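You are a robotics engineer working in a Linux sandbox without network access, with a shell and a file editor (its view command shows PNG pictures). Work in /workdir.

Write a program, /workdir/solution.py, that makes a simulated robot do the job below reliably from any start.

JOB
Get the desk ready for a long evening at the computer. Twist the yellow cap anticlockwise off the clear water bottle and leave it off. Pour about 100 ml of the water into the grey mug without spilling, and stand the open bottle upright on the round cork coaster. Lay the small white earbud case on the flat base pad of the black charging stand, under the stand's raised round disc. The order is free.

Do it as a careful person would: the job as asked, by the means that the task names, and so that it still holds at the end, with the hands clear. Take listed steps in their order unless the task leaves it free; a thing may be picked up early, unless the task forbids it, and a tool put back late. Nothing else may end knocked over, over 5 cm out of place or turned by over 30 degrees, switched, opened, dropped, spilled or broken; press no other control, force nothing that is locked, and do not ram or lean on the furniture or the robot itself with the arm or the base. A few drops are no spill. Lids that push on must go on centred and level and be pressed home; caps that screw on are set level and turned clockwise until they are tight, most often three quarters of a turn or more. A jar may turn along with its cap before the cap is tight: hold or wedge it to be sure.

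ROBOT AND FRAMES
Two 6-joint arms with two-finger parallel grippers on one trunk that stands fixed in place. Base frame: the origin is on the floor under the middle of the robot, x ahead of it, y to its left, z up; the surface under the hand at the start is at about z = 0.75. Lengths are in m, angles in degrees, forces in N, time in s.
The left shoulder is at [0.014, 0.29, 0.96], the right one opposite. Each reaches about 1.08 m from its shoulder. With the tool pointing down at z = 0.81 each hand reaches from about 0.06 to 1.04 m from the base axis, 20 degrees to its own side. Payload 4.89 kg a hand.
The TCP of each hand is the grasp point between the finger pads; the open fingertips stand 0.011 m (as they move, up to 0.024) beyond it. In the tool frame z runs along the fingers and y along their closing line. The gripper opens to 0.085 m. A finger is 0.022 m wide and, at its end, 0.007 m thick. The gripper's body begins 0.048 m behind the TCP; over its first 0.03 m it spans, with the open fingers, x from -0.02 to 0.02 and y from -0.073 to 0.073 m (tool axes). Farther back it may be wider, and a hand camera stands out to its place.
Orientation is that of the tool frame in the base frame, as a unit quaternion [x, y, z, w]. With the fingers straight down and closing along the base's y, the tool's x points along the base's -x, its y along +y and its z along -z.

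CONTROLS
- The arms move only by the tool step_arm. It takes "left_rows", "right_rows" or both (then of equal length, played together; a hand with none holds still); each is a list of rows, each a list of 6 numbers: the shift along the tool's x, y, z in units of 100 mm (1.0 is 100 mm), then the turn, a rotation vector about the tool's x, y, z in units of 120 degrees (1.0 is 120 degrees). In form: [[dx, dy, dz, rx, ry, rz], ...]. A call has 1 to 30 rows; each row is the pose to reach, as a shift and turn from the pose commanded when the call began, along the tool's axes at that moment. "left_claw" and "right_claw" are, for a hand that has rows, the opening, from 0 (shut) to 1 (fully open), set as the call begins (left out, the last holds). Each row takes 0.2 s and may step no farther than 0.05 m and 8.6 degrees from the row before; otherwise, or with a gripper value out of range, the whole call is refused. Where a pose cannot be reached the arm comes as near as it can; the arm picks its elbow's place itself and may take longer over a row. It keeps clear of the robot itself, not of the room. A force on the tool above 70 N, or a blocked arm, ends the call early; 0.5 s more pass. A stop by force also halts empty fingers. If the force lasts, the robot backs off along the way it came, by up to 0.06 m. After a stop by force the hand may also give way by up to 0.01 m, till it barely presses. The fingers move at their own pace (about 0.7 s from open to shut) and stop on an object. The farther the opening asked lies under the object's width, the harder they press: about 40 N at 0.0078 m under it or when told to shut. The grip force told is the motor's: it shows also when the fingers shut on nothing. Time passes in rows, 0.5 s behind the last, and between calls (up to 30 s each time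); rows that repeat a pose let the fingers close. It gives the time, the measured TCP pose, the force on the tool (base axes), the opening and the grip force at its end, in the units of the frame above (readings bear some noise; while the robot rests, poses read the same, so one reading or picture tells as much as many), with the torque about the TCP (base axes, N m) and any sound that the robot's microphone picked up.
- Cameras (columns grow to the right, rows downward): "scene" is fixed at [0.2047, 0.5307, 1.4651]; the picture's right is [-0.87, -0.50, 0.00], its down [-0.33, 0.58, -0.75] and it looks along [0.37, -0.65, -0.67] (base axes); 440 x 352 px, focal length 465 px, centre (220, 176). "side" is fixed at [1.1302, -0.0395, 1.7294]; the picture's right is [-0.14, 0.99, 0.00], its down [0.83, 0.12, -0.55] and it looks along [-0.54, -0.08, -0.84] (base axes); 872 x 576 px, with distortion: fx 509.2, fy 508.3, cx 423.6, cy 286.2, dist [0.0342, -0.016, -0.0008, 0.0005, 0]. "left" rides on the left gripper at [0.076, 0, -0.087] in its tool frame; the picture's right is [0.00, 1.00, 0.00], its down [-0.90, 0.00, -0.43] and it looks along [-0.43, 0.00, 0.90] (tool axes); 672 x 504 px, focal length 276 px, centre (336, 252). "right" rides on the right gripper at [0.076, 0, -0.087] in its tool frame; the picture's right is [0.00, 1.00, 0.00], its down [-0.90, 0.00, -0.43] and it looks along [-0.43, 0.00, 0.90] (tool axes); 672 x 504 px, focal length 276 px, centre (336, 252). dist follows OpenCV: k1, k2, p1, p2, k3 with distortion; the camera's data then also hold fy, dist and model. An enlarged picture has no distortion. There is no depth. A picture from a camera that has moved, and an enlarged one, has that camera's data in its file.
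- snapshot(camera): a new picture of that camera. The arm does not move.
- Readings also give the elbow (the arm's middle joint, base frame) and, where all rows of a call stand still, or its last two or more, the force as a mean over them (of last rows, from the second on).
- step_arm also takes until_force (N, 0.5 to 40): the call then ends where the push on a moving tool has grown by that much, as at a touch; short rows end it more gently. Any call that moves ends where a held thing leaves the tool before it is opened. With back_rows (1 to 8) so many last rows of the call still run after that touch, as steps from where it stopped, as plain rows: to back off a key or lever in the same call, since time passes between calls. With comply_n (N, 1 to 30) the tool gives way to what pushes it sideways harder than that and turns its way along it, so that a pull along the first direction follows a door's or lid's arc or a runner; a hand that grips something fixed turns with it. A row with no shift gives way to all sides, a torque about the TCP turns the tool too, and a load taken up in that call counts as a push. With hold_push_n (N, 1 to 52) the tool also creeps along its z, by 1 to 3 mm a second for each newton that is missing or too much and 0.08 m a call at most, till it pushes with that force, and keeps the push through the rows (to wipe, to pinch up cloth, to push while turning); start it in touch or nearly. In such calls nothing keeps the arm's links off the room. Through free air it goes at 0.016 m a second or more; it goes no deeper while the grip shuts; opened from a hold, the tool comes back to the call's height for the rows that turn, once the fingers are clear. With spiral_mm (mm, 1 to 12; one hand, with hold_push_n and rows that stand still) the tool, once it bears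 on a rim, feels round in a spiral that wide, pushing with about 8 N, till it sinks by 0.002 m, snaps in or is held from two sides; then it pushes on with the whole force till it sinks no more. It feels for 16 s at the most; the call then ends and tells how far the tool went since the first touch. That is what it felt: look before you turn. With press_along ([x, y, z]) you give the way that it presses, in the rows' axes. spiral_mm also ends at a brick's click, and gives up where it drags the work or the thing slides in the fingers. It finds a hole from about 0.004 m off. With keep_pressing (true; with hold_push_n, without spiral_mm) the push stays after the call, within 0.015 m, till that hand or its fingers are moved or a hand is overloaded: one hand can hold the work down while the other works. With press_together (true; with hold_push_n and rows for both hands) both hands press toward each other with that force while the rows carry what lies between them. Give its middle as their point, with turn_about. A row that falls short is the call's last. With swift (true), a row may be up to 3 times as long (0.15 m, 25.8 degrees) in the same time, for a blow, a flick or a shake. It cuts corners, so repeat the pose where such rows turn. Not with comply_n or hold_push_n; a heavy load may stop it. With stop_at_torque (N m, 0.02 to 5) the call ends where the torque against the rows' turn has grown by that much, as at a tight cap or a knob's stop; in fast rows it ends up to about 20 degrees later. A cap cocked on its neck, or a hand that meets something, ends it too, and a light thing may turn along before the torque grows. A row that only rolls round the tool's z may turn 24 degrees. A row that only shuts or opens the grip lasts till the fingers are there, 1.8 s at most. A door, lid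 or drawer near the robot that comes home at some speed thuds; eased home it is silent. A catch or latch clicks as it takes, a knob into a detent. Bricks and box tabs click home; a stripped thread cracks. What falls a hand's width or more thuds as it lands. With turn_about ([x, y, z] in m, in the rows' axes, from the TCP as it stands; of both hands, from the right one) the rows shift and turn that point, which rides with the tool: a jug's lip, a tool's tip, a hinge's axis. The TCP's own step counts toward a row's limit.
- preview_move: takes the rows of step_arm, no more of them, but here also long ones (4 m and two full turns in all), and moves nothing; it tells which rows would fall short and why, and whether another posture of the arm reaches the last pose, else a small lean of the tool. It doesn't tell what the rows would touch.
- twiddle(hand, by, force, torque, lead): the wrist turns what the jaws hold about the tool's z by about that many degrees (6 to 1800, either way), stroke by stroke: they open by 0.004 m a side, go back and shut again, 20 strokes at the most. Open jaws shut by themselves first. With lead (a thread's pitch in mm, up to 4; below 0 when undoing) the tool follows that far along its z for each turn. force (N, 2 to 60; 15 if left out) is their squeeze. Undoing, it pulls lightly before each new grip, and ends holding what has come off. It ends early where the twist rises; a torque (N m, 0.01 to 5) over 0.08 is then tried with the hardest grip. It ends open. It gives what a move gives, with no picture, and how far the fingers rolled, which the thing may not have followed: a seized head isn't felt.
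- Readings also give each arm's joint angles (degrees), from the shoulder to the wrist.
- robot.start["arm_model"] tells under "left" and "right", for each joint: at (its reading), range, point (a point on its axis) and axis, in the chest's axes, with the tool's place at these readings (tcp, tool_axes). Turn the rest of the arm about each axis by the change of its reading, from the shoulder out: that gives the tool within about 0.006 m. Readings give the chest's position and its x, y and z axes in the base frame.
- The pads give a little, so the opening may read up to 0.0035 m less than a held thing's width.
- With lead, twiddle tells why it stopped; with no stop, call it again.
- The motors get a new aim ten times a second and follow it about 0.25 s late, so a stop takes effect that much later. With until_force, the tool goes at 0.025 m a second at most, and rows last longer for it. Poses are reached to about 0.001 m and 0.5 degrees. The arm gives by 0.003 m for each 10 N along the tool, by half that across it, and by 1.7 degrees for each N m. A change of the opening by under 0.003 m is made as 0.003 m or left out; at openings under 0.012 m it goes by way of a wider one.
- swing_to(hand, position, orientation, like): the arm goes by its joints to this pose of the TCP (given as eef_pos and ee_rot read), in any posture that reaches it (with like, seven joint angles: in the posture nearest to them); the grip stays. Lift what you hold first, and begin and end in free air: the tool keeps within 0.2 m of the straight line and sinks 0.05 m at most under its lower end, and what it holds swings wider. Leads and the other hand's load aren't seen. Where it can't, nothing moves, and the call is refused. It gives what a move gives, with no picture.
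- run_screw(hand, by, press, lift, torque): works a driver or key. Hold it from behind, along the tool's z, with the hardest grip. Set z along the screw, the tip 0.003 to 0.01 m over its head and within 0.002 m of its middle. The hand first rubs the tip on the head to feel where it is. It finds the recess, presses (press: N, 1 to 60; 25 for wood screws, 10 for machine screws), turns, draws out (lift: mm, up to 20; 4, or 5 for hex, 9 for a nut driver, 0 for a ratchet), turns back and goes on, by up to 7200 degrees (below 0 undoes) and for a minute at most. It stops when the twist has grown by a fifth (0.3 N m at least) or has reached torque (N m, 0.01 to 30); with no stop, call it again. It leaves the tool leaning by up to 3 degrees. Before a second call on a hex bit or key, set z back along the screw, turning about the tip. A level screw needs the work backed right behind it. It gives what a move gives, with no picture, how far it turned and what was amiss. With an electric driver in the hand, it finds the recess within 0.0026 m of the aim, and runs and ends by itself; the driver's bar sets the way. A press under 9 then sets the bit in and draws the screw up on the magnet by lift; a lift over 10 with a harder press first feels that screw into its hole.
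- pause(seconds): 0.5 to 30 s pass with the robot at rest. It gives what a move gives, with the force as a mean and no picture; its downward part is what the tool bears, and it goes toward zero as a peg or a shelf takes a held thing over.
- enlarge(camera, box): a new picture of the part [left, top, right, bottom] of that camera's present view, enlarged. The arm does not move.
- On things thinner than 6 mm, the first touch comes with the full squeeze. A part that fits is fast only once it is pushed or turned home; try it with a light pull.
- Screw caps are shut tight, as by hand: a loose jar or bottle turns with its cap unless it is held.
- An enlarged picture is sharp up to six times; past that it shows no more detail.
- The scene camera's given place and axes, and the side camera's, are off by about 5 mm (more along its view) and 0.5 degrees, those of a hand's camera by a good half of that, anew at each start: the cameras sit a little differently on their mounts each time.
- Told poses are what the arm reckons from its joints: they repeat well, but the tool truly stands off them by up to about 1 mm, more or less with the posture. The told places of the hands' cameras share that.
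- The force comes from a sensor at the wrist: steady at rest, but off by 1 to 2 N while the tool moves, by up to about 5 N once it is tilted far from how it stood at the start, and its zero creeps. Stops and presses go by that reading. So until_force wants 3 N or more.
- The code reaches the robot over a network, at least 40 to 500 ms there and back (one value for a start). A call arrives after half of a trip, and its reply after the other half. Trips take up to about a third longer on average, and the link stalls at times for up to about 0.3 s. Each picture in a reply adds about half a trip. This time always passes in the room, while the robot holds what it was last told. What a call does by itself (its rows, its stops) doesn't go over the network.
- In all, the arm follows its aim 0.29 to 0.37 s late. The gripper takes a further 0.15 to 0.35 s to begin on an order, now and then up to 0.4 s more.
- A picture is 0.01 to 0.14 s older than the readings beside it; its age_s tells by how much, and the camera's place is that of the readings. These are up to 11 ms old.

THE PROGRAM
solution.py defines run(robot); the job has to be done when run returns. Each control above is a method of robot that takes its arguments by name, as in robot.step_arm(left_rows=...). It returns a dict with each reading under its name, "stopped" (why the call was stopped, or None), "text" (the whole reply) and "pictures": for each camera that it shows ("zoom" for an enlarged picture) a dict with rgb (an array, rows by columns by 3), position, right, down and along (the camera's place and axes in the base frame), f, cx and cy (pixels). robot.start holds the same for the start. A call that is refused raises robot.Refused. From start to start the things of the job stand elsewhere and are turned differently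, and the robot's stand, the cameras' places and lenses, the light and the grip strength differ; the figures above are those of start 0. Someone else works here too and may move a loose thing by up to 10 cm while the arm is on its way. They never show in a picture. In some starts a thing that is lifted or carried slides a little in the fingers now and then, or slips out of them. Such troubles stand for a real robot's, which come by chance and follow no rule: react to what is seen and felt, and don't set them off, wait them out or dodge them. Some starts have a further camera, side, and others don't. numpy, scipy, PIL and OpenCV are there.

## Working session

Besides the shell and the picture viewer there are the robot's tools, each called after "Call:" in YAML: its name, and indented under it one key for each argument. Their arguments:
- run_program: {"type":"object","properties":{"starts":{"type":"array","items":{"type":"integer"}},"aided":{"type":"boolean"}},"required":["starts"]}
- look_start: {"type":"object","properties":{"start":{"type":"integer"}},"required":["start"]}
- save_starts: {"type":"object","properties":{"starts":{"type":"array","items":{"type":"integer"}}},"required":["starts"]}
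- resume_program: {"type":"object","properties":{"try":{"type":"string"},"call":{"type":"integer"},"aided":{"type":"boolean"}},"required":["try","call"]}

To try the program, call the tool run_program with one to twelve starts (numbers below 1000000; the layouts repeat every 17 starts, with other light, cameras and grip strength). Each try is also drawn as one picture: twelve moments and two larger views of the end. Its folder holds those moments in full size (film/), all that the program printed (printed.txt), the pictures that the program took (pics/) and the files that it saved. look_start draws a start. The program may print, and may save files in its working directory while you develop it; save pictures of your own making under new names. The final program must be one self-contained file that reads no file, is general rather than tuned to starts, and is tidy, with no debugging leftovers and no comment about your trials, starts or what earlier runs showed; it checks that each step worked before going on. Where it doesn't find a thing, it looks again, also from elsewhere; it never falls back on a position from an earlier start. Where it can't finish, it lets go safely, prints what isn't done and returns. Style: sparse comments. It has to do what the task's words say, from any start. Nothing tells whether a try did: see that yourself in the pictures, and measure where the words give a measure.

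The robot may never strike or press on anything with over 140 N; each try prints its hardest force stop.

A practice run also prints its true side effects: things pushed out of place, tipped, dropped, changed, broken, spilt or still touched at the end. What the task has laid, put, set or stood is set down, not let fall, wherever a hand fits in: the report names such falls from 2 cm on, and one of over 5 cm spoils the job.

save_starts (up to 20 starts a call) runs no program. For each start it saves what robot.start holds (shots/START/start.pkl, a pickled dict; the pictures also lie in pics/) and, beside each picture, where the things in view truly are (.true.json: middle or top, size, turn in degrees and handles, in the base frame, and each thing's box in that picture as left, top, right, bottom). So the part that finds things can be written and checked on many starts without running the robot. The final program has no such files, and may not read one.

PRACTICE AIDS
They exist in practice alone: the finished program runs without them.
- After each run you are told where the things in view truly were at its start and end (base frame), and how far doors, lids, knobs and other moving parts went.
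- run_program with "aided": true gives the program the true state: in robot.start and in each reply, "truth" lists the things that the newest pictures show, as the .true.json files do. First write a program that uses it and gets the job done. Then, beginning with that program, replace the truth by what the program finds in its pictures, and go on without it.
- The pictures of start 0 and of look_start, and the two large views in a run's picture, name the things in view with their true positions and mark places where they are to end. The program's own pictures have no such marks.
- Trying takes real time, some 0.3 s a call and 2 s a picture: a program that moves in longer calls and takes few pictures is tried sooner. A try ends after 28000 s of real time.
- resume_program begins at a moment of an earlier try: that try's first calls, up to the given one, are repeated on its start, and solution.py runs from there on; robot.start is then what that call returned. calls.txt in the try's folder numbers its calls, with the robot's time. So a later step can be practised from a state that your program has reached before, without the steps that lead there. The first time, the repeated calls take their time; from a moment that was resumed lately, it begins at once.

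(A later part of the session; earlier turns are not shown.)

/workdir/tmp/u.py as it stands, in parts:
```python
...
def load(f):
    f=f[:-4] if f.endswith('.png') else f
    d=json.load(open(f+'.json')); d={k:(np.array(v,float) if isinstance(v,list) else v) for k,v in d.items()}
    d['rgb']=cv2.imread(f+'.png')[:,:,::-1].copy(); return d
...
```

```bash
cd /workdir; cat dev/p3_job.py
```

```text
# ---------------------------------------------------------------- looking

RIGHT_REST = np.array([0.45, -0.42, 1.2, 0, 90, 180])
LEFT_REST = np.array([0.33, 0.42, 1.25, -180, 90, 0])
SURVEY = [(0.52, -0.42, 1.2, -15), (0.72, -0.22, 1.15, 10), (0.68, -0.12, 1.18, 120), (0.56, 0.13, 1.17, 25),
          (0.52, -0.14, 1.2, 0)]
# height looked at, distance, half the width in view, and slants of the view to try
SIGHTS = {'bottle': (CAP_TOP, 0.22, 0.05, (8, 20, 35)), 'cap': (CAP_H, 0.32, 0.06, (8, 25, 40)),
          'mug': (MUG_H, 0.29, 0.085, (10, 20, 30)), 'coaster': (0, 0.38, 0.085, (10, 25, 35, 45)),
          'case': (CASE_H, 0.34, 0.07, (8, 18, 30)), 'stand': (0.06, 0.4, 0.1, (42, 48))}


class Eye:
    """The right hand's camera."""

    def __init__(self, robot, desk, arm):
        self.robot, self.desk, self.arm = robot, desk, arm
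        self.mount = self.tint = None
        self.views, self.last, self.capped = [], None, True

    def snapshot(self):
        return self.robot.snapshot(camera='right')['pictures']['right']

    def survey(self):
        pictures = []
        wobble = np.random.uniform(-1, 1, 4) * [0.03, 0.05, 0.02, 15] * bool(self.views)
        for x, y, z, yaw in SURVEY + wobble:
            pose = np.array([x, y, z, yaw, 90, 180])
            if self.arm.route(pose) is not None:
                self.arm.travel(pose, step=0.045)
                pictures.append(self.snapshot())
        if not pictures:
            raise Stuck('the desk could not be looked over')
        if self.mount is None:
            self.mount, self.tint = calibrate(pictures + [self.robot.start['pictures']['right']]), desk_tint(pictures)
            log('mount', self.mount, self.tint)  # dbg
        self.views = [View(p, self.mount, self.tint) for p in pictures]

    def zoom(self, point, half):
        """An enlarged view round a point; None if the point is out of the picture."""
        x, y, z = (point - self.arm.position - self.arm.axes @ EYE) @ self.arm.axes @ EYE_AXES
        middle = np.array([x, y]) / max(z, 0.01) * FOCAL + np.array(FRAME) / 2
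        if (middle < 10).any() or (middle > np.array(FRAME) - 10).any():
            return None
        size = np.array([4 / 3, 1]) * half * FOCAL / z
        box = np.r_[np.maximum(middle - size, 0), np.minimum(middle + size, FRAME)]
        picture = self.robot.enlarge(camera='right', box=[int(v) for v in box])['pictures']['zoom']
        self.last = View(picture, self.mount, self.tint)
        return self.last

    def viewpoints(self, point, distance, slants, towards, turns):
        for slant in slants:
            for turn in turns:
                yaw = self.arm.radial(point) + wrap(towards + turn - self.arm.radial(point))
                eye = point + distance * aim(yaw, 90 - slant)[:, 2] * -1
                dip = min(90, 130 - slant)
                yield np.r_[eye - aim(yaw, dip, 180) @ EYE, yaw, dip, 180], eye

    def go(self, name, near, slants=None, towards=None, turns=(0, 25, -25, 50, -50, 80, -80), avoid=()):
        """Takes the camera to where it has a free view of a place."""
        height, distance, half, usual = SIGHTS[name]
        point, arm = at(near, height), self.arm
        towards = arm.radial(point) if towards is None else towards
        blockers = [b for b in (*avoid, arm.other.bodies([arm.other.pose])) if b is not None]
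        for farther in (1, 1.25):
            for pose, eye in self.viewpoints(point, distance * farther, slants or usual, towards, turns):
                sight = np.c_[np.linspace(eye, point, 12), np.linspace(0, 0.4 * half, 12)][:-3]
                free = min(self.desk.room(sight, (name, 'top', 'clutter', 'coaster')).min(),
                           *(between(sight, b).min() for b in blockers))
                if free > 0 and arm.room([pose], avoid=avoid)[0] > 0.03 and arm.route(pose) is not None:
                    return arm.travel(pose, step=0.045)
        raise Stuck(f'no free view of the {name}')

    def look_of(self, name):
        return 'neck' if name == 'bottle' and not self.capped else name

    def glance(self, name, near, raised=0.0):
        """Measures a thing from where the camera is."""
        height, _, half, _ = SIGHTS[name]
        view = self.zoom(at(near, height + raised), half)
        place = None if view is None else measure(view, self.look_of(name), near, half, raised)
        log('glance', name, near[:2], place)  # dbg
        return place

    def guesses(self, name):
        look = 'puck' if name == 'stand' else self.look_of(name)
        near = self.desk.places.get(name)
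        if near is not None:
            yield near, None
            view = View(self.snapshot(), self.mount, self.tint)
            yield from ((place[1:], None) for place in spot(view, look, near)[:2])
            yield near, (25, 35, 45)
        for fresh in (near is not None, True):
            if fresh:
                self.survey()
            yield from ((place, None) for place in candidates(self.views, look)[:3])

    def find(self, name):
        """Looks closely at a thing, searching farther afield when it isn't where it was."""
        for guess, slants in self.guesses(name):
            for _ in range(2):
                try:
                    self.go(name, guess, slants)
                except Stuck:
                    break
                guess, before = self.glance(name, guess), guess
                if guess is None:
                    break
                if apart(guess, before) < (0.06 if name == 'stand' else 0.025):
                    self.desk.places[name] = guess
                    if name == 'mug':
                        self.desk.handle = handle_bearing([self.last], guess)
                    return guess
        self.desk.places.pop(name, None)
        raise Stuck(f'the {name} was not found')


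# ---------------------------------------------------------------- the job

WANTED_ML = 100
GRIP_H = 0.09
CASE_GRIP_H, CASE_DIP = 0.0255, 50
CASE_LOAD = np.array([(0, y, 0.013, 0.018) for y in (-0.012, 0.012)])
CAP_LOAD = np.array([(0, 0, 0.016, 0.017)])
# What the bottle can hold at a tilt, and where its lip then goes: over the rim, and short of the mug's middle.
HOLDS_TILT, HOLDS_ML = zip((45, 482), (55, 478), (65, 467), (70, 449), (74, 424), (78, 379), (82, 304), (90, 126),
                           (94, 51), (98, 10), (104, 0))
LIP_TILT, LIP_OVER, LIP_SHORT = zip((0, 0.14, 0.1), (25, 0.125, 0.045), (45, 0.09, 0.012), (60, 0.058, 0.009),
                                    (70, 0.042, 0.009), (80, 0.03, 0.009), (90, 0.024, 0.009), (104, 0.022, 0.009))


def pour_pose(mug, yaw, side, lift, tilt):
    ahead = side * heading(yaw - 90)
    over = np.interp(tilt, LIP_TILT, LIP_OVER) + lift * np.interp(tilt, [25, 70], [1, 0])
    lip = at(mug, MUG_H + over) - np.interp(tilt, LIP_TILT, LIP_SHORT) * ahead
    axes = aim(yaw, 0, side * tilt)
    return np.r_[lip - axes @ [BOTTLE_H - GRIP_H, side * NECK_R, 0], yaw, 0, side * tilt]


def side_approach(place, height, yaw):
    """The left hand's way to a bottle: above and behind it, behind it, round it."""
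    grasp = np.r_[at(place, height + GRIP_H), yaw, 0, 0]
    behind = shifted(grasp, -0.06 * heading(yaw))
    return [shifted(behind, 0.18 * UP), behind, grasp]


class Job:
    def __init__(self, robot):
        self.robot, self.desk = robot, Desk()
        self.left, self.right = Arm(robot, self.desk, 'left'), Arm(robot, self.desk, 'right')
        self.left.other, self.right.other = self.right, self.left
        self.eye = Eye(robot, self.desk, self.right)
        self.poured = 0.0
        self.pouring = None

    def look_round(self):
        desk, eye = self.desk, self.eye
        if self.left.flip > 0:
            self.left.move(np.r_[self.left.pose[:2], LEFT_REST[2:]], 0.04)
            self.left.travel(LEFT_REST, step=0.045)
        eye.survey()
        clutter, desk.front = clutter_map(eye.views)
        desk.set_clutter(clutter)
        for name in ('bottle', 'mug', 'coaster', 'case'):
            for place in candidates(eye.views, name)[:1]:
                desk.places[name] = place[:3]
                desk.claim(name)
        log('survey', desk.front, desk.places)  # dbg

    def find(self, name):
        first = name not in self.desk.places
        place = self.eye.find(name)
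        if first or name == 'case':
            self.desk.claim(name)
        return place

    # The earbud case

    def case_grasp(self, case, dip, sides):
        """The roomiest grasp as (room, pose, opening); sides are turns from closing along the case's length."""
        arm, options = self.right, []
        for side in sides:
            turn = wrap(case[2] + 90 + side - arm.radial(case))
            opening = (CASE_W if side % 180 else CASE_L) + 0.016
            pose = np.r_[at(case, CASE_GRIP_H), arm.radial(case) + turn, dip, 180]
            pose[:3] -= heading(pose[3]) * (0.003 if dip < 90 else 0)
            if abs(turn) < (150 if dip == 90 else 110):
                room = arm.room(line([shifted(pose, 0.1 * UP), pose]), ('top', 'case'), opening, NO_LOAD).min()
                options.append((min(room, 0.02) - abs(turn) * 1e-5, pose, opening))
        return max(options, key=lambda option: option[0], default=(-1, None, None))

    def pick_case(self, pose, opening):
        """True once the case is in the hand."""
        arm, case = self.right, self.desk.places['case']
        arm.grip(opening)
        arm.travel(shifted(pose, 0.1 * UP))
        for height in (0.035, 0):
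            view = self.eye.zoom(at(case, CASE_H), 0.06)
            if view is None or not case_lies(view, case):
                log('case not there')  # dbg
                break
            if height:
                arm.move(shifted(pose, height * UP))
                continue
            if arm.feel(pose, 6, 0.005) and arm.position[2] > pose[2] + 0.004:
                break
            if abs(arm.grip(0) - (opening - 0.018)) < 0.005:
                arm.load = CASE_LOAD
                del self.desk.places['case']
                arm.move(shifted(pose, 0.02 * UP), 0.01)
                return True
            log('case width', arm.width)  # dbg
            arm.grip(opening)
        arm.move(shifted(pose, 0.1 * UP))
        return False

    def put_down(self, pose, name, over=0.012):
        """Lowers what the right hand holds from just over the pose till it touches, and opens."""
        arm = self.right
        arm.move(shifted(pose, min(over, 0.006) * UP), 0.005)
        arm.feel(shifted(pose, -0.008 * UP))
        log('put', name, arm.position - pose[:3], arm.force, arm.width)  # dbg
        arm.move(shifted(arm.pose, 0.0005 * UP))
        arm.grip(arm.width + 0.02)
        arm.load = NO_LOAD
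        self.desk.places[name] = np.r_[pose[:2], pose[3] + 90]

    def move_case_clear(self, case):
        """Lifts the case from above to a spot where it can be taken aslant."""
        arm = self.right
        room, pose, opening = self.case_grasp(case, 90, (0, 90, 180, 270))
        log('upright grasp', room, pose, opening)  # dbg
        if room < 0.001:
            raise Stuck('there is no room for the fingers round the case')
        ends = []
        for spot_ in self.desk.free_spots(case)[:150:3]:
            for turn in (0, 40, -40):
                place = np.r_[spot_[:2], arm.radial(spot_) + turn + 90]
                end = np.r_[at(place, CASE_GRIP_H), pose[3] + wrap(place[2] - case[2], 180), 90, 180]
                room = min(self.case_grasp(place, CASE_DIP, (0, 180))[0],
                           arm.room([end], ('top', 'case'), opening)[0])
                ends.append((min(room, 0.018) - 0.02 * apart(place, case), end))
        if not ends:
            raise Stuck('there is no free spot for the case')
        end = max(ends, key=lambda option: option[0])[1]
        if self.pick_case(pose, opening):
            arm.travel(shifted(end, 0.02 * UP), margin=0.012, step=0.025)
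            self.put_down(end, 'case')
            arm.move(shifted(end, 0.1 * UP))

    def case_on_pad(self):
        stand = self.find('stand')
        case = measure(self.eye.last, 'case', stand, 0.05, PAD_H)
        log('on pad', case, stand)  # dbg
        return case is not None and apart(case, stand) < 0.012

    def lay_case(self):
        arm, desk = self.right, self.desk
        self.find('mug')
        self.find('bottle')
        self.find('stand')
        for _ in range(5):
            case = self.find('case')
            room, pose, opening = self.case_grasp(case, CASE_DIP, (0, 180))
            log('slanted grasp', room, pose)  # dbg
            if room < 0.005:
                self.move_case_clear(case)
            elif self.pick_case(pose, opening):
                break
        else:
            raise Stuck('the case could not be picked up')
        stand = desk.places['stand']
        ahead = heading(stand[2])
        end = np.r_[at(stand, PAD_H + CASE_GRIP_H) - 0.003 * ahead, stand[2], CASE_DIP, 180]
        before = shifted(end, 0.012 * UP - 0.09 * ahead)
        arm.travel(before, margin=0.012, step=0.025)
        self.eye.zoom(at(stand, 0.06), 0.1)  # dbg
        if arm.feel(shifted(end, 0.012 * UP), 6, 0.005):
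            raise Stuck('something is in the way of the pad')
        self.put_down(end, 'case')
        arm.move(shifted(end, 0.012 * UP), 0.006)
        arm.move(before, 0.012)
        arm.move(shifted(before, 0.1 * UP - 0.03 * ahead))
        if not self.case_on_pad():
            raise Stuck('the case is not on the pad')

    # The water

    def best_side(self, place, height, skip):
        """The roomiest way for the left hand to a bottle standing at the place."""
        arm, options = self.left, []
        for yaw in range(-100, 70, 5):
            stages = side_approach(place, height, yaw)
            room = arm.room([stages[0]] + line(stages, 0.045), skip + ('arm',), OPEN, NO_LOAD).min()
            options.append((min(room, 0.03) - 1e-4 * abs(yaw - arm.radial(place) - 10), room, stages))
        _, room, stages = max(options, key=lambda option: option[0])
        log('side', room, stages[-1])  # dbg
        if room < 0.003:
            raise Stuck('the left hand has no room there')
        return stages

    def turn_left_wrist_over(self):
        """With the wrist turned over, a level hand can work close to the desk."""
        arm = self.left
        for height in (1.3, 1.25, 1.34):
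            if arm.flip > 0:
                self.right.travel(RIGHT_REST, step=0.045)
                arm.travel(np.array([0.36, 0.06, height, -110, 0, 0]), step=0.045)
                with suppress(self.robot.Refused):
                    arm.swing(np.array([0.526, 0.06, height, -70, 0, 0]), -1)
        if arm.flip > 0:
            raise Stuck('the left wrist could not be turned over')

    def take_bottle(self):
        arm, eye = self.left, self.eye
        for _ in range(4):
            bottle = self.find('bottle')
            self.right.travel(RIGHT_REST, step=0.045)
            self.turn_left_wrist_over()
            stages = self.best_side(bottle, 0, ('bottle',))
            arm.grip(OPEN)
            arm.travel(stages[0])
            eye.go('bottle', bottle, (20, 30, 40), avoid=[arm.bodies([stages[0]] + line(stages, 0.045))])
            for k, stage in enumerate(stages):
                if k and (arm.feel(stage, 5, 0.005) if k == 2 else arm.move(stage)):
                    break
                seen = eye.glance('bottle', bottle)
                if seen is None or apart(seen, bottle) > 0.008:
                    break
            else:
                if abs(arm.grip(0) - 2 * BOTTLE_R + 0.003) < 0.006:
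                    arm.load = bottle_spheres(GRIP_H)
                    return
                arm.grip(OPEN)
            arm.follow(line([arm.pose] + stages[:k][::-1]))
        raise Stuck('the bottle could not be gripped')

    def uncap(self):
        arm, eye, desk = self.right, self.eye, self.desk
        bottle = self.find('bottle')
        pose = np.r_[at(bottle, CAP_TOP + 0.013), arm.radial(bottle) - 60, 90, 180]
        arm.grip(0.052)
        arm.travel(shifted(pose, 0.05 * UP))
        if arm.feel(pose, 6, 0.005):
            raise Stuck('the fingers did not fit over the cap')
        for _ in range(3):
            reply = arm.note(self.robot.twiddle(hand='right', by=-900, force=30, torque=2, lead=-3))
            log(reply['text'][:150], arm.angles, arm.width)  # dbg
            if 'come off' in reply['text']:
                break
        arm.pose = np.r_[arm.position, arm.angles[0] - arm.angles[6], 90, 180]
        held = abs(arm.width - 2 * CAP_R) < 0.004
        if held:
            arm.grip(0)
        if arm.feel(shifted(arm.pose, 0.025 * UP), 10, 0.005) or not held:
            arm.grip(0.052)
            raise Stuck('the cap did not come off')
        arm.load, eye.capped = CAP_LOAD, False
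        for spot_ in desk.free_spots(bottle, (('bottle', 0.08), ('mug', 0.1), ('coaster', 0.09)))[:80]:
            end = np.r_[at(spot_, CAP_H + 0.013), arm.radial(spot_), 90, 180]
            above = shifted(end, 0.02 * UP)
            if arm.room([above], ('top',), 0.052)[0] > 0.025 and arm.route(above) is not None:
                break
        else:
            raise Stuck('there is no free spot for the cap')
        arm.travel(above)
        self.put_down(end, 'cap')
        arm.move(shifted(end, 0.1 * UP))
        arm.grip(OPEN)

    def plan_pour(self, mug):
        """Chooses from where to pour, and takes the camera to where it sees into the mug meanwhile."""
        arm, options = self.left, []
        for yaw in range(-110, 40, 6):
            for side in (1, -1):
                for lift in (0, 0.035):
                    poses = [pour_pose(mug, yaw, side, lift, tilt) for tilt in range(0, 105, 8)]
                    room = arm.room(poses, ('arm', 'bottle'))
                    cost = 1e-4 * abs(yaw - arm.radial(mug)) + 0.1 * lift + 0.002 * (side < 0)
                    if room.min() > 0.004:
                        options.append((room.min() + np.minimum(room, 0.03).mean() - cost, yaw, side, lift, poses))
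        for score, yaw, side, lift, poses in sorted(options, key=lambda option: -option[0])[:12]:
            with suppress(Stuck):
                self.eye.go('mug', mug, (28,), yaw + side * 90, avoid=[arm.bodies(poses)])
                log('pour plan', score, yaw, side, lift, self.right.pose)  # dbg
                return yaw, side, lift
        raise Stuck('there is no room to pour')

    def tilt(self, goal, turn=4.0):
        arm = self.left
        now = abs(arm.pose[5])
        tilts = np.linspace(now, goal, math.ceil(abs(goal - now) / turn) + 1)[1:]
        arm.follow([pour_pose(*self.pouring, tilt) for tilt in tilts])

    def read_mug(self, mug):
        """Updates what has been poured; false if the mug or its water isn't seen as expected."""
        seen = self.eye.glance('mug', mug)
        if seen is None or apart(seen, mug) > 0.006:
            return False
        water = water_in(self.eye.last, seen)
        log('water', self.left.pose[5], water, self.left.force)  # dbg
        if water is not None:
            self.poured = water
        return water is not None

    def lift_bottle(self):
        if self.desk.places.pop('bottle', None) is not None:
            self.left.move(shifted(self.left.pose, 0.02 * UP), 0.007)

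    def pour(self):
        arm = self.left
        for _ in range(3):
            mug = self.find('mug')
            self.pouring = (mug, *self.plan_pour(mug))
            self.lift_bottle()
            arm.rest(2); log('weight', arm.force)  # dbg
            arm.travel(pour_pose(*self.pouring, 0), margin=0.012, step=0.02)
            arm.rest(2); log('weight', arm.force)  # dbg
            tilt = HOLDS_TILT[0]
            while self.read_mug(mug) and self.poured < WANTED_ML - 4 and tilt < HOLDS_TILT[-1]:
                if arm.pose[5]:
                    more = 35 if self.poured < 4 else 0.7 * (WANTED_ML - self.poured)
                    holds = np.interp(tilt, HOLDS_TILT, HOLDS_ML) - more
                    tilt = max(np.interp(holds, HOLDS_ML[::-1], HOLDS_TILT[::-1]), tilt + 0.2)
                self.tilt(tilt, 2 if arm.pose[5] else 4)
                arm.rest(3)
            if arm.pose[5]:
                self.tilt(0, 5)
            arm.rest(2); log('weight', arm.force)  # dbg
            if self.read_mug(mug) and self.poured > WANTED_ML - 10:
                return
        raise Stuck(f'the mug holds about {self.poured:.0f} ml')

    def stand_bottle(self):
        arm, eye = self.left, self.eye
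        for _ in range(4):
            coaster = self.find('coaster')
            stages = self.best_side(coaster, COASTER_H, ('bottle',))
            over = shifted(stages[2], 0.02 * UP)
            self.right.travel(RIGHT_REST, step=0.045)
            self.lift_bottle()
            arm.travel(over, margin=0.012, step=0.02)
            eye.go('coaster', coaster, (35, 42, 48), avoid=[arm.bodies(line([over] + stages[::-1], 0.045), OPEN)])
            seen = eye.glance('coaster', coaster)
            if seen is not None and apart(seen, coaster) < 0.008:
                break
        else:
            raise Stuck('the coaster was not under the bottle')
        arm.move(shifted(stages[2], 0.008 * UP), 0.004)
        arm.feel(shifted(stages[2], -0.008 * UP))
        log('stood', arm.position - stages[2][:3], arm.force)  # dbg
        self.release_bottle()
        bottle = self.find('bottle')
        log('bottle on coaster', bottle, coaster)  # dbg

    def release_bottle(self):
        arm = self.left
        place, yaw = arm.pose[:3].copy(), arm.pose[3]
        arm.grip(OPEN)
        arm.load = NO_LOAD
        self.desk.places['bottle'] = np.r_[place[:2], 0]
        behind = shifted(arm.pose, -0.06 * heading(yaw))
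        arm.move(behind, 0.01)
        arm.move(shifted(behind, 0.18 * UP))

    def serve_water(self):
        self.find('mug')
        self.take_bottle()
        if self.eye.capped:
            self.uncap()
        if self.poured < WANTED_ML - 10:
            self.pour()
        self.stand_bottle()


def run(robot):
    job = Job(robot)
    job.look_round()
    for step in (job.lay_case, job.serve_water):
        try:
            step()
        except Stuck as trouble:
            print('Not done:', trouble)
            return
    job.right.travel(RIGHT_REST, step=0.045)
    print(f'Done; the mug holds about {job.poured:.0f} ml.')
```

```bash
cd /workdir; cat tmp/fake.py; cat tmp/why.py
```

```text
import sys,os,json,glob,pickle,time,collections
sys.path.insert(0,'/workdir/tmp'); os.chdir('/workdir/tmp')
src=open('/workdir/solution.py').read()
G={}; exec(src,G); globals().update({k:v for k,v in G.items() if not k.startswith('__')})
def layout(n):
    T={}
    for s in (n,n+17):
      for f in glob.glob(f'/workdir/shots/{s}/pics/*.true.json'):
        d=json.load(open(f)); d=d['things'] if isinstance(d,dict) else d
        for t in d: T[t['name']+('_top' if 'top' in t else '')]=t
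    m=T['mug']
    return dict(bottle=np.r_[T['water bottle']['centre'][:2],0],mug=np.r_[(np.array(m['centre'])-0.019*heading(m['yaw']))[:2],0],handle=m['yaw'],coaster=np.r_[T['coaster_top']['top'][:2],0],case=np.r_[T['earbud case']['centre'][:2],wrap(T['earbud case']['yaw'],180)],stand=np.r_[T['charging stand base pad_top']['top'][:2],11])
if not os.path.exists('clutter.pkl'):
    import t2
    V,tr,T=t2.getrun('/workdir/runs/009_start34'); d=Desk(); c,fr=clutter_map(V); d.set_clutter(c)
    for n in ('bottle','mug','coaster','case'): d.places[n]=tr[n]; d.claim(n)
    pickle.dump((d.clutter,fr),open('clutter.pkl','wb'))
C0,F0=pickle.load(open('clutter.pkl','rb'))
def clutter_for(L):
    dx,dy=L['stand'][0]-0.947,L['stand'][1]+0.074
    M=np.float32([[1,0,dy/MAP_STEP],[0,1,dx/MAP_STEP]])
    return cv2.warpAffine(C0.astype(np.uint8),M,C0.shape[::-1],flags=cv2.INTER_NEAREST)>0,F0+dx
def randomlayout(rng):
    L=layout(int(rng.integers(17))); c,fr=clutter_for(L); D=cv2.distanceTransform((~c).astype(np.uint8),cv2.DIST_L2,5)*MAP_STEP
    R=dict(bottle=.035,mug=.05,coaster=.052,case=.038)
    while True:
        N=dict(L); N['handle']=rng.uniform(-180,180)
        for n in R:
            a=rng.uniform(0,360); N[n]=L[n]+rng.uniform(0,0.1)*heading(a)
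        N['case'][2]=rng.uniform(-90,90)
        H=at(N['mug'])+0.06*heading(N['handle'])
        if all(on_map(D,N[n][0],N[n][1])>R[n]+0.004 and N[n][0]>fr+R[n]-0.012 for n in R) and all(apart(N[a],N[b])>R[a]+R[b]+0.012 for a in R for b in R if a<b) and all(apart(H,N[n])>R[n]+0.028 for n in R if n!='mug') and apart(N['case'],N['stand'])>0.12: return N
class Refused(Exception): pass
class Fake:
    Refused=Refused
    def __init__(s,L,n=0):
        s.L=L; st=pickle.load(open(f'/workdir/shots/{n}/start.pkl','rb')); s.s={k:v for k,v in st.items() if k!='pictures'}; s.start=dict(st); s.held={}; s.t=0; s.ml=0; s.v=380; s.job=None; s.carry=collections.defaultdict(float)
    def rep(s,**k):
        for side,arm in (('left',s.job.left),('right',s.job.right)):
            p=np.array(s.s[side+'_eef_pos']); R=Rotation.from_quat(s.s[side+'_ee_rot']).as_matrix()
            r=reach(p*arm.mirror,R*np.outer(arm.mirror,arm.mirror),s.flip if side=='left' else 1)
            if r is not None: q=r[0].tolist(); s.s[side+'_joint angles']=q[:2]+[0]+q[2:]
        return dict(s.s,**dict(dict(stopped=None,text=''),**k))
    flip=1
    def step_arm(s,until_force=None,**k):
        side='left' if 'left_rows' in k else 'right'; rows=np.array(k[side+'_rows']); assert len(rows)<=30
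        d=np.diff(np.vstack([np.zeros(6),rows]),axis=0); assert np.linalg.norm(d[:,:3],axis=1).max()<=0.5,'long row'
        Rs=Rotation.from_rotvec(np.vstack([np.zeros(3),rows[:,3:]])*120,degrees=True); assert np.degrees((Rs[:-1].inv()*Rs[1:]).magnitude()).max()<=8.6,'fast turn'
        s.t+=0.2*len(rows)+0.8
        p=np.array(s.s[side+'_eef_pos']); R=Rotation.from_quat(s.s[side+'_ee_rot'])
        if side in s.held: s.carry[s.held[side][0]]=max(s.carry[s.held[side][0]],(p+R.apply(rows[:,:3]/10))[:,2].max())
        p=p+R.apply(rows[-1,:3]/10); R=R*Rs[-1]; stopped=None
        if side in s.held and until_force:
            n=s.held[side][0]; z={'case':.7755+0.017*(apart(p,s.L['stand'])<0.03),'cap':.776,'bottle':.84+.006*(apart(p,s.L['coaster'])<0.03)}[n]
            if p[2]<z-0.001: p[2]=z; stopped='the force on the tool changed'
        s.s[side+'_eef_pos']=p.tolist(); s.s[side+'_ee_rot']=R.as_quat().tolist(); M=R.as_matrix()
        if side+'_claw' in k:
            w=k[side+'_claw']*0.085
            if w==0 and side not in s.held:
                n='bottle' if side=='left' else 'case'
                if apart(p,s.L[n])<0.01: s.held[side]=(n,s.L[n][2]-bearing(M[:,1]),0.061 if side=='left' else (0.056 if abs(wrap(s.L[n][2]-bearing(M[:,1]),180))<45 else 0.043))
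            if side in s.held:
                if w>s.held[side][2]:
                    n,a,_=s.held.pop(side); s.L[n]=np.r_[p[:2],wrap(a+bearing(M[:,1]),180)]
                else: w=s.held[side][2]
            s.s[side+'_width']=w
        if side=='left' and side in s.held:
            s.L['bottle']=np.r_[p[:2],0]
            h=np.interp(np.degrees(np.arccos(np.clip(M[2,0],-1,1))),HOLDS_TILT,HOLDS_ML)
            if h<s.v: s.ml+=s.v-h; s.v=h
        return s.rep(stopped=stopped)
    def pause(s,seconds): s.t+=seconds; return s.rep()
    def swing_to(s,hand,position,orientation,like): s.s[hand+'_eef_pos']=position; s.s[hand+'_ee_rot']=orientation; s.flip=-1; return s.rep()
    def twiddle(s,**k):
        s.held['right']=('cap',0,0.031); s.s['right_width']=0.031
        s.s['right_ee_rot']=(Rotation.from_quat(s.s['right_ee_rot'])*Rotation.from_rotvec([0,0,-170],degrees=True)).as_quat().tolist()
        return s.rep(text='it has come off')
    def snapshot(s,camera): return {'pictures':{'right':None}}
    def enlarge(s,camera,box): return {'pictures':{'zoom':None}}
def play(L,n=0,verbose=False):
    L={k:np.copy(v) for k,v in L.items()}; r=Fake(L,n); out=[]; lines=[]
    G['log']=lambda *a: lines.append(' '.join(str(x) for x in a))
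    G['print']=lambda *a: out.append(' '.join(map(str,a)))
    G['View']=lambda *a: 'view'; G['calibrate']=lambda p: 0; G['desk_tint']=lambda p: 0
    G['clutter_map']=lambda v: clutter_for(L)
    key=lambda n: {'puck':'stand','neck':'bottle'}.get(n,n)
    G['candidates']=lambda v,n: [np.r_[L[key(n)],1]]
    G['spot']=lambda v,n,near=None,*a,**k: [np.r_[1,L[key(n)]]]
    G['measure']=lambda v,n,near,radius=0.15,*a,**k: L[key(n)].copy() if key(n) in L and apart(L[key(n)],near)<radius else None
    G['case_lies']=lambda *a: True; G['water_in']=lambda *a: r.ml; G['handle_bearing']=lambda *a: float(L['handle'])
    for k,v in EXTRA.items(): G[k]=v(L,r)
    class J(Job):
        def __init__(s,robot): super().__init__(robot); robot.job=s
    G['Job']=J
    t=time.time(); G['run'](r)
    if verbose: print('\n'.join(l for l in lines if not l.startswith(('glance','water','weight','stopped'))))
    ok=apart(L['case'],L['stand'])<0.008 and apart(L['bottle'],L['coaster'])<0.005 and 90<r.ml<110
    return ok,f"{'ok ' if ok else 'BAD'} sim {r.t:.0f}s cpu {time.time()-t:.0f}s regrasp {sum('upright' in l for l in lines)} carry { {k:round(float(v)-0.75,2) for k,v in r.carry.items()} } {out if not ok else ''}"
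EXTRA={}
if os.path.exists('extra.py'): exec(open('extra.py').read())
if __name__=='__main__':
    a=sys.argv[1]
    if a=='all':
        for n in range(int(sys.argv[2]),17,2): print(n,play(layout(n),n)[1],flush=True)
    elif a=='rand':
        bad=0
        for k in range(int(sys.argv[2]),int(sys.argv[3])):
            L=randomlayout(np.random.default_rng(k)); ok,t=play(L,k%17); bad+=not ok
            if not ok: print(k,t,{n:np.round(v,3).tolist() for n,v in L.items()},flush=True)
        print('bad',bad)
    elif a=='r': k=int(sys.argv[2]); print(play(randomlayout(np.random.default_rng(k)),k%17,True)[1])
    else: print(play(layout(int(a)),int(a),True)[1])
import sys; sys.argv=[sys.argv[0]]+sys.argv[1:]
exec(open('/workdir/tmp/fake.py').read().split("if __name__")[0])
np.set_printoptions(precision=3,suppress=True,linewidth=200)
old=Arm.travel
def travel(s,goal,skip=(),margin=0.02,step=0.035):
    if s.route(goal,skip,margin) is None:
        print('  FAIL',s.side,s.pose,'->',goal,'other',s.other.pose)
        for nm,p in (('start',s.pose),('goal',goal)):
            base=s.room([p],skip)[0]
            print('    ',nm,round(base,4),{k:round(float(s.room([p],skip+(k,))[0]),3) for k in ('top','stand','clutter','arm','mug','bottle','case','cap') if s.room([p],skip+(k,))[0]>base})
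    old(s,goal,skip,margin,step)
Arm.travel=travel
for a in sys.argv[1:]:
    L=randomlayout(np.random.default_rng(int(a[1:]))) if a[0]=='r' else layout(int(a))
    print(a,play(L,int(a.strip('r'))%17)[1])
```

View /workdir/runs/011_start51/film.png

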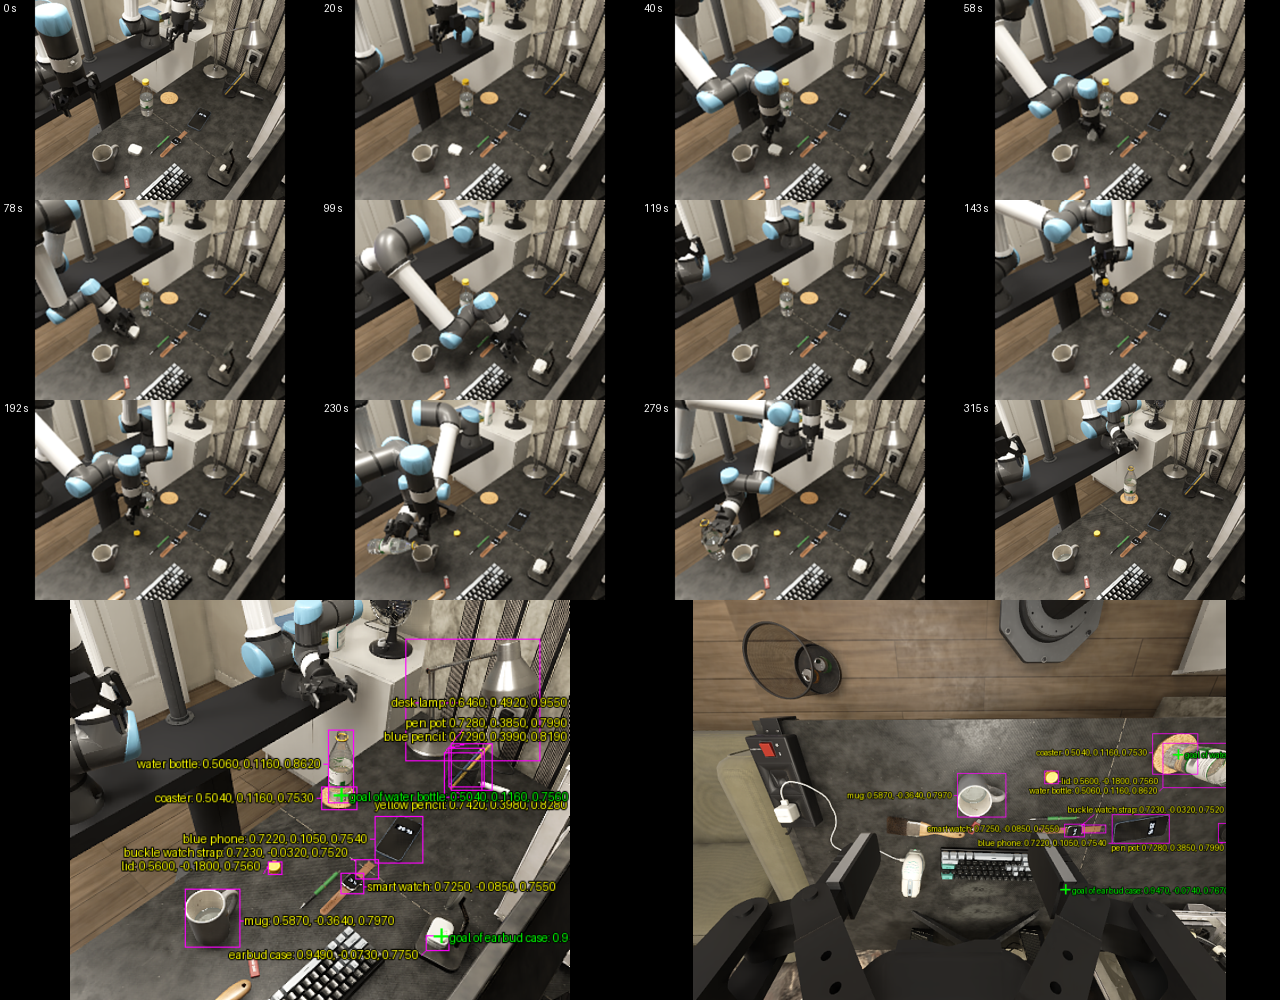

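```bash
cd /workdir; cat runs/011_start51/log.txt | cut -c1-220 | head -90; ls runs; ls runs/011_start51/pics | wc -l
```

```text
mount [ 0.0039 -0.0005 -0.0017  0.0008 -0.0017  0.0026] [1.0689 1.0112 0.9173]
survey 0.424 {'bottle': array([ 0.488, -0.044,  0.   ]), 'mug': array([ 0.586, -0.38 ,  0.   ]), 'coaster': array([0.504, 0.116, 0.   ]), 'case': array([ 0.626, -0.25 , 30.   ])}
glance mug [ 0.586 -0.38 ] [ 0.5863 -0.3804  0.    ]
glance bottle [ 0.488 -0.044] [ 0.4911 -0.0448  0.    ]
glance stand [ 0.969 -0.111] [ 0.9479 -0.0727 11.4814]
glance case [ 0.626 -0.25 ] [ 0.6264 -0.2503 20.4025]
slanted grasp 0.0004 [  0.6253  -0.2475   0.7755 -69.5975  50.     180.    ]
upright grasp 0.02 [  0.6264  -0.2503   0.7755  20.4025  90.     180.    ] 0.06
stopped right stopped in row 6 (right hand): the force on the tool changed by as much as was asked; the commanded pose now lies on the row's line, as far along as the tool got [  0.5598  -0.2004   0.7758 -66.2505  90.   
stopped right stopped in row 3 (right hand): the force on the tool changed by as much as was asked; the commanded pose now lies on the row's line, as far along as the tool got [  0.5598  -0.2003   0.7758 -66.2505  90.   
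put case [-0.0002 -0.0003  0.0003] [0.2 1.3 0.3] 0.044
glance case [ 0.56 -0.2 ] [  0.5588  -0.1987 -66.3891]
slanted grasp 0.02 [  0.556   -0.1999   0.7755  23.6109  50.     180.    ]
stopped right stopped in row 6 (right hand): the force on the tool changed by as much as was asked; the commanded pose now lies on the row's line, as far along as the tool got [  0.9454  -0.0732   0.7933  11.4814  50.   
stopped right stopped in row 3 (right hand): the force on the tool changed by as much as was asked; the commanded pose now lies on the row's line, as far along as the tool got [  0.9455  -0.0733   0.7933  11.4814  50.   
put case [0.0006 0.     0.0008] [ 0.9 -1.5 -4.7] 0.058
glance stand [ 0.9479 -0.0727] [ 0.9482 -0.0723 11.0793]
on pad [ 0.9411 -0.0721  6.1283] [ 0.9482 -0.0723 11.0793]
glance mug [ 0.5863 -0.3804] [ 0.5866 -0.3803  0.    ]
glance bottle [ 0.4911 -0.0448] [ 0.4911 -0.0446  0.    ]
side 0.026 [  0.4911  -0.0446   0.84   -35.       0.       0.    ]
glance bottle [ 0.4911 -0.0446] [ 0.4886 -0.0469  0.    ]
glance bottle [ 0.4911 -0.0446] [ 0.4887 -0.0469  0.    ]
glance bottle [ 0.4911 -0.0446] [ 0.4886 -0.047   0.    ]
glance bottle [ 0.4911 -0.0446] [ 0.492  -0.0447  0.    ]
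time_s: 171.2
left_eef_pos: [0.4907, -0.0443, 0.8397]
left_ee_rot: [0.674, -0.212, 0.674, 0.213]
left_contact_force: [1.2, -3.0, -2.1]
left_moment: [- [27.5, 12.6, 0.0, 99.2, 111.9, 90.3, -153.6] 0.0316
stopped right stopped in row 6 (right hand): the force on the tool changed by as much as was asked; the commanded pose now lies on the row's line, as far along as the tool got [  0.5605  -0.1801   0.7763  25.641   90.   
stopped right stopped in row 3 (right hand): the force on the tool changed by as much as was asked; the commanded pose now lies on the row's line, as far along as the tool got [  0.5604  -0.1802   0.7763  25.641   90.   
put cap [ 0.0004 -0.0002  0.0003] [-0.2  0.9  0.4] 0.0316
glance mug [ 0.5866 -0.3803] [ 0.5865 -0.3803  0.    ]
pour plan 0.0362 -56 -1 0.035 [   0.6364   -0.3466    1.0141 -146.       90.      180.    ]
weight [ 1.2 -2.8 -4.5]
weight [ 0.5 -1.9 -4.6]
glance mug [ 0.5865 -0.3803] [ 0.5868 -0.3813  0.    ]
water 0.0 0.8816 [ 0.5 -1.9 -4.6]
glance mug [ 0.5865 -0.3803] [ 0.587  -0.3813  0.    ]
water -45.0 0.8816 [ 0.3 -2.  -4.2]
glance mug [ 0.5865 -0.3803] [ 0.5863 -0.3811  0.    ]
water -70.32 0.0 [ 0.2 -2.2 -4.2]
glance mug [ 0.5865 -0.3803] [ 0.5862 -0.3811  0.    ]
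water -75.0667 0.0 [ 0.9 -2.  -3.9]
glance mug [ 0.5865 -0.3803] [ 0.5862 -0.3811  0.    ]
water -78.1067 0.0 [ 0.7 -2.1 -4.4]
glance mug [ 0.5865 -0.3803] [ 0.5863 -0.3811  0.    ]
water -79.9733 0.0 [-0.1 -2.1 -4.7]
glance mug [ 0.5865 -0.3803] [ 0.5861 -0.3811  0.    ]
water -81.84 0.0 [ 0.5 -2.4 -5.1]
glance mug [ 0.5865 -0.3803] [ 0.5862 -0.3811  0.    ]
water -83.4382 24.7956 [ 0.2 -2.2 -4.2]
glance mug [ 0.5865 -0.3803] [ 0.5862 -0.3812  0.    ]
water -85.8042 65.1333 [ 0.5 -2.5 -4.1]
glance mug [ 0.5865 -0.3803] [ 0.5861 -0.3812  0.    ]
water -86.9011 99.6665 [ 0.4 -3.6 -4.1]
weight [ 0.1 -1.8 -4.1]
glance mug [ 0.5865 -0.3803] [ 0.5868 -0.3812  0.    ]
water -0.0 99.6665 [ 0.1 -1.8 -4.1]
glance coaster [0.504 0.116] [0.5035 0.1174 0.    ]
side 0.032 [  0.5035   0.1174   0.846  -30.       0.       0.    ]
glance coaster [0.5035 0.1174] [0.504  0.1163 0.    ]
stopped left stopped in row 7 (left hand): the force on the tool changed by as much as was asked; the commanded pose now lies on the row's line, as far along as the tool got [  0.504    0.1176   0.8456 -30.       0.     
stopped left stopped in row 3 (left hand): the force on the tool changed by as much as was asked; the commanded pose now lies on the row's line, as far along as the tool got [  0.5041   0.1174   0.8456 -30.       0.     
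stood [ 0.0006  0.     -0.0004] [ 1.  -3.  -0.4]
glance bottle [0.5041 0.1174] [0.5064 0.118  0.    ]
bottle on coaster [0.5064 0.118  0.    ] [0.5035 0.1174 0.    ]
002_start1
003_start1
004_start1
005_start1
006_start1
008_start1000
008_start17
008_start19
008_start20
008_start22
008_start24
008_start26
008_start27
008_start33
009_start34
009_start35
009_start36
009_start37
009_start39
009_start41
009_start43
009_start44
009_start45
009_start46
009_start49
009_start50
010_start51
011_start51
82
```

```bash
cd /workdir; cat > tmp/t7.py <<'E'
import json,glob,numpy as np
np.set_printoptions(precision=3,suppress=True,linewidth=200)
for n in range(17):
    T={}
    for s in (n,n+17):
      for f in glob.glob(f'/workdir/shots/{s}/pics/*.true.json'):
        d=json.load(open(f)); d=d['things'] if isinstance(d,dict) else d
        for t in d: T[t['name']+('_top' if 'top' in t else '')]=t
    if n==0:
        for k,t in T.items(): print(k,t.get('centre',t.get('top')),t.get('size'),t.get('yaw'))
    print(n,*[f"{k}:{np.array(T[k].get('centre',T[k].get('top'))[:2])}" for k in ('water bottle','mug','coaster','earbud case','charging stand base pad_top','desk lamp','pen pot') if k in T])
E
python3 tmp/t7.py
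```

```text
water bottle [0.492, -0.046, 0.856] [0.064, 0.064, 0.213] -132.0
mug [0.587, -0.364, 0.797] [0.116, 0.078, 0.095] 90.0
coaster_top [0.504, 0.116, 0.756] [0.08, 0.08] 124.0
earbud case [0.627, -0.252, 0.758] [0.058, 0.044, 0.016] -160.0
charging stand base pad_top [0.947, -0.074, 0.767] [0.07, 0.056] -79.0
lid [0.492, -0.046, 0.96] [0.032, 0.032, 0.013] -132.0
coaster [0.504, 0.116, 0.753] [0.1, 0.1, 0.006] 124.0
earbud case lid [0.627, -0.252, 0.771] None None
0 water bottle:[ 0.492 -0.046] mug:[ 0.587 -0.364] coaster:[0.504 0.116] earbud case:[ 0.627 -0.252] charging stand base pad_top:[ 0.947 -0.074]
1 water bottle:[ 0.634 -0.092] mug:[ 0.612 -0.293] coaster:[0.611 0.133] earbud case:[ 0.608 -0.451] charging stand base pad_top:[ 0.997 -0.074]
2 water bottle:[0.52 0.12] mug:[ 0.633 -0.21 ] coaster:[0.549 0.378] earbud case:[ 0.597 -0.05 ] charging stand base pad_top:[0.997 0.026]
3 water bottle:[0.47  0.054] mug:[ 0.57  -0.126] coaster:[0.494 0.166] earbud case:[ 0.795 -0.076] charging stand base pad_top:[ 0.947 -0.024] desk lamp:[0.646 0.542] pen pot:[0.728 0.435]
4 water bottle:[ 0.573 -0.065] mug:[ 0.514 -0.392] coaster:[0.543 0.189] earbud case:[ 0.683 -0.288] charging stand base pad_top:[ 0.947 -0.074] pen pot:[0.728 0.385]
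5 water bottle:[ 0.617 -0.069] mug:[ 0.469 -0.073] coaster:[0.521 0.285] earbud case:[ 0.802 -0.079] charging stand base pad_top:[ 0.947 -0.074] desk lamp:[0.646 0.492] pen pot:[0.728 0.385]
6 water bottle:[0.589 0.065] mug:[ 0.525 -0.376] coaster:[0.587 0.314] earbud case:[ 0.625 -0.135] charging stand base pad_top:[ 0.997 -0.024]
7 water bottle:[0.487 0.171] mug:[0.509 0.033] coaster:[0.593 0.262] earbud case:[ 0.525 -0.1  ] charging stand base pad_top:[ 0.947 -0.024] desk lamp:[0.646 0.542] pen pot:[0.728 0.435]
8 water bottle:[ 0.522 -0.025] mug:[ 0.547 -0.197] coaster:[0.554 0.263] earbud case:[ 0.67  -0.385] charging stand base pad_top:[ 0.997 -0.024]
9 water bottle:[ 0.584 -0.065] mug:[ 0.533 -0.165] coaster:[0.508 0.133] earbud case:[ 0.535 -0.285] charging stand base pad_top:[ 0.947 -0.074]
10 water bottle:[0.62  0.202] mug:[ 0.59  -0.459] coaster:[0.536 0.055] earbud case:[ 0.582 -0.249] charging stand base pad_top:[ 0.997 -0.074] desk lamp:[0.696 0.492] pen pot:[0.778 0.385]
11 water bottle:[ 0.535 -0.03 ] mug:[ 0.48  -0.313] earbud case:[ 0.717 -0.188] charging stand base pad_top:[0.947 0.026]
12 water bottle:[0.576 0.076] mug:[ 0.683 -0.239] coaster:[0.573 0.302] earbud case:[ 0.645 -0.034] charging stand base pad_top:[ 0.997 -0.024]
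13 water bottle:[ 0.626 -0.119] mug:[ 0.604 -0.362] coaster:[0.581 0.339] earbud case:[ 0.568 -0.253] charging stand base pad_top:[ 0.997 -0.024] desk lamp:[0.696 0.542] pen pot:[0.778 0.435]
14 water bottle:[0.61  0.027] mug:[ 0.453 -0.263] coaster:[0.485 0.192] earbud case:[ 0.614 -0.415] charging stand base pad_top:[ 0.947 -0.074] desk lamp:[0.646 0.492] pen pot:[0.728 0.385]
15 water bottle:[ 0.576 -0.026] mug:[ 0.522 -0.152] earbud case:[ 0.65  -0.443] charging stand base pad_top:[ 0.997 -0.074]
16 water bottle:[ 0.618 -0.068] mug:[ 0.577 -0.279] coaster:[0.543 0.131] earbud case:[ 0.85  -0.123] charging stand base pad_top:[ 0.997 -0.074] desk lamp:[0.696 0.492] pen pot:[0.778 0.385]
```

View /workdir/start0/pics/000_side.png

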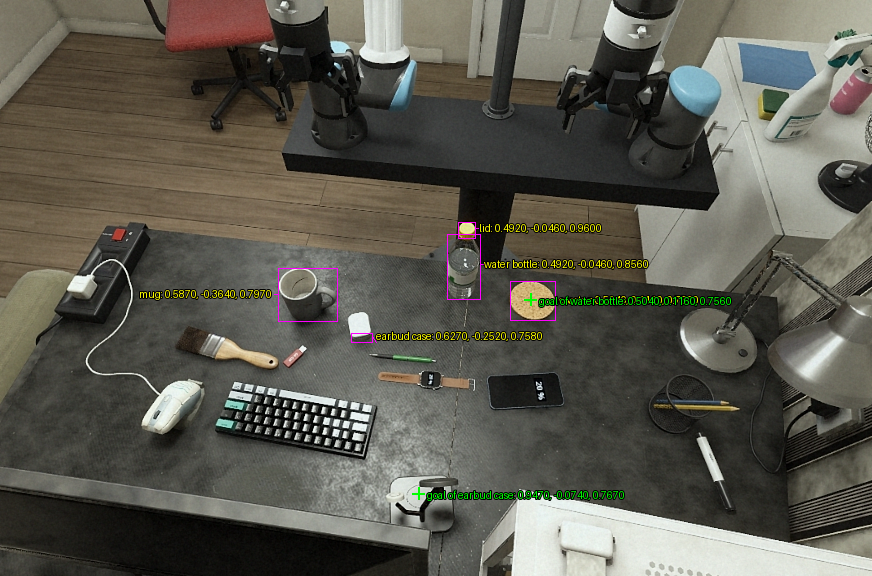

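```bash
cd /workdir; cat tmp/t2.py | head -40; grep -h -o '"name": "desk lamp"[^}]*' shots/3/pics/*.true.json shots/20/pics/*.true.json | head -2; grep -h -o '"name": "pen pot"[^}]*' shots/3/pics/*.true.json shots/20/pics/*.true.json| head -1; ls runs/009_start34/pics runs/009_start49/pics | head -60
```

```text
import sys; sys.path.insert(0,'/workdir/tmp')
from u import load, mont, glob, json
import time,pickle
exec(open('/workdir/dev/p0_base.py').read()+open('/workdir/dev/p1_vision.py').read())
np.set_printoptions(suppress=True,precision=1,linewidth=200)
def getrun(R):
    import os
    T=json.load(open(R+'/truth.json'))
    pics=[load(f) for f in sorted(glob.glob(R+'/pics/*_right.png'))]
    c=R+'/cal.pkl'
    if not os.path.exists(c): pickle.dump((calibrate(pics),desk_tint(pics)),open(c,'wb'))
    m,tint=pickle.load(open(c,'rb'))
    V=[View(p,m,tint) for p in pics[1:]]
    tr={'bottle':np.r_[T['lid']['centre'][:2],0],'mug':np.r_[(np.array(T['mug']['centre'])-0.019*heading(T['mug']['yaw']))[:2],0],'coaster':np.r_[T['coaster_top']['top'][:2],0],'case':np.r_[T['earbud case']['centre'][:2],T['earbud case']['yaw']]}
    pad=np.array(T['charging stand base pad_top']['top']); tr['puck']=np.r_[(pad+spin(11)@PUCK)[:2],0]; tr['stand']=np.r_[pad[:2],11]
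    return V,tr,T
if __name__=='__main__':
  for R in sorted(glob.glob('/workdir/runs/009_*')):
    V,tr,T=getrun(R); out=[]
    for n in ('bottle','mug','coaster','case','puck'):
        c=candidates(V,n)
        k=[i for i,p in enumerate(c) if apart(p,tr[n])<0.015]
        out.append(f"{n} #{k[0] if k else None}/{len(c)} {apart(c[k[0]],tr[n])*1000 if k else -1:.0f}mm s={c[k[0]][3] if k else 0:.1f} rival={max([p[3] for i,p in enumerate(c) if i not in k]+[0]):.1f}")
    print(R[-2:],' | '.join(out))
"name": "desk lamp", "centre": [0.646, 0.542, 0.955], "size": [0.153, 0.336, 0.41], "yaw": 85.0, "tilt": 0, "foot_top_z": [0.75, 1.16], "box": [482, 84, 672, 484]
"name": "desk lamp", "centre": [0.646, 0.542, 0.955], "size": [0.153, 0.336, 0.41], "yaw": 85.0, "tilt": 0, "foot_top_z": [0.75, 1.16]
"name": "pen pot", "centre": [0.728, 0.435, 0.799], "size": [0.08, 0.08, 0.098], "yaw": -90.0, "tilt": 0, "foot_top_z": [0.75, 0.848], "box": [416, 227, 491, 299]
runs/009_start34/pics:
000_left.json
000_left.png
000_right.json
000_right.png
000_scene.json
000_scene.png
000_side.json
000_side.png
005_right.json
005_right.png
007_right.json
007_right.png
010_right.json
010_right.png
012_right.json
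012_right.png
015_right.json
015_right.png

runs/009_start49/pics:
000_left.json
000_left.png
000_right.json
000_right.png
000_scene.json
000_scene.png
000_side.json
000_side.png
005_right.json
005_right.png
007_right.json
007_right.png
010_right.json
010_right.png
012_right.json
012_right.png
015_right.json
015_right.png
```

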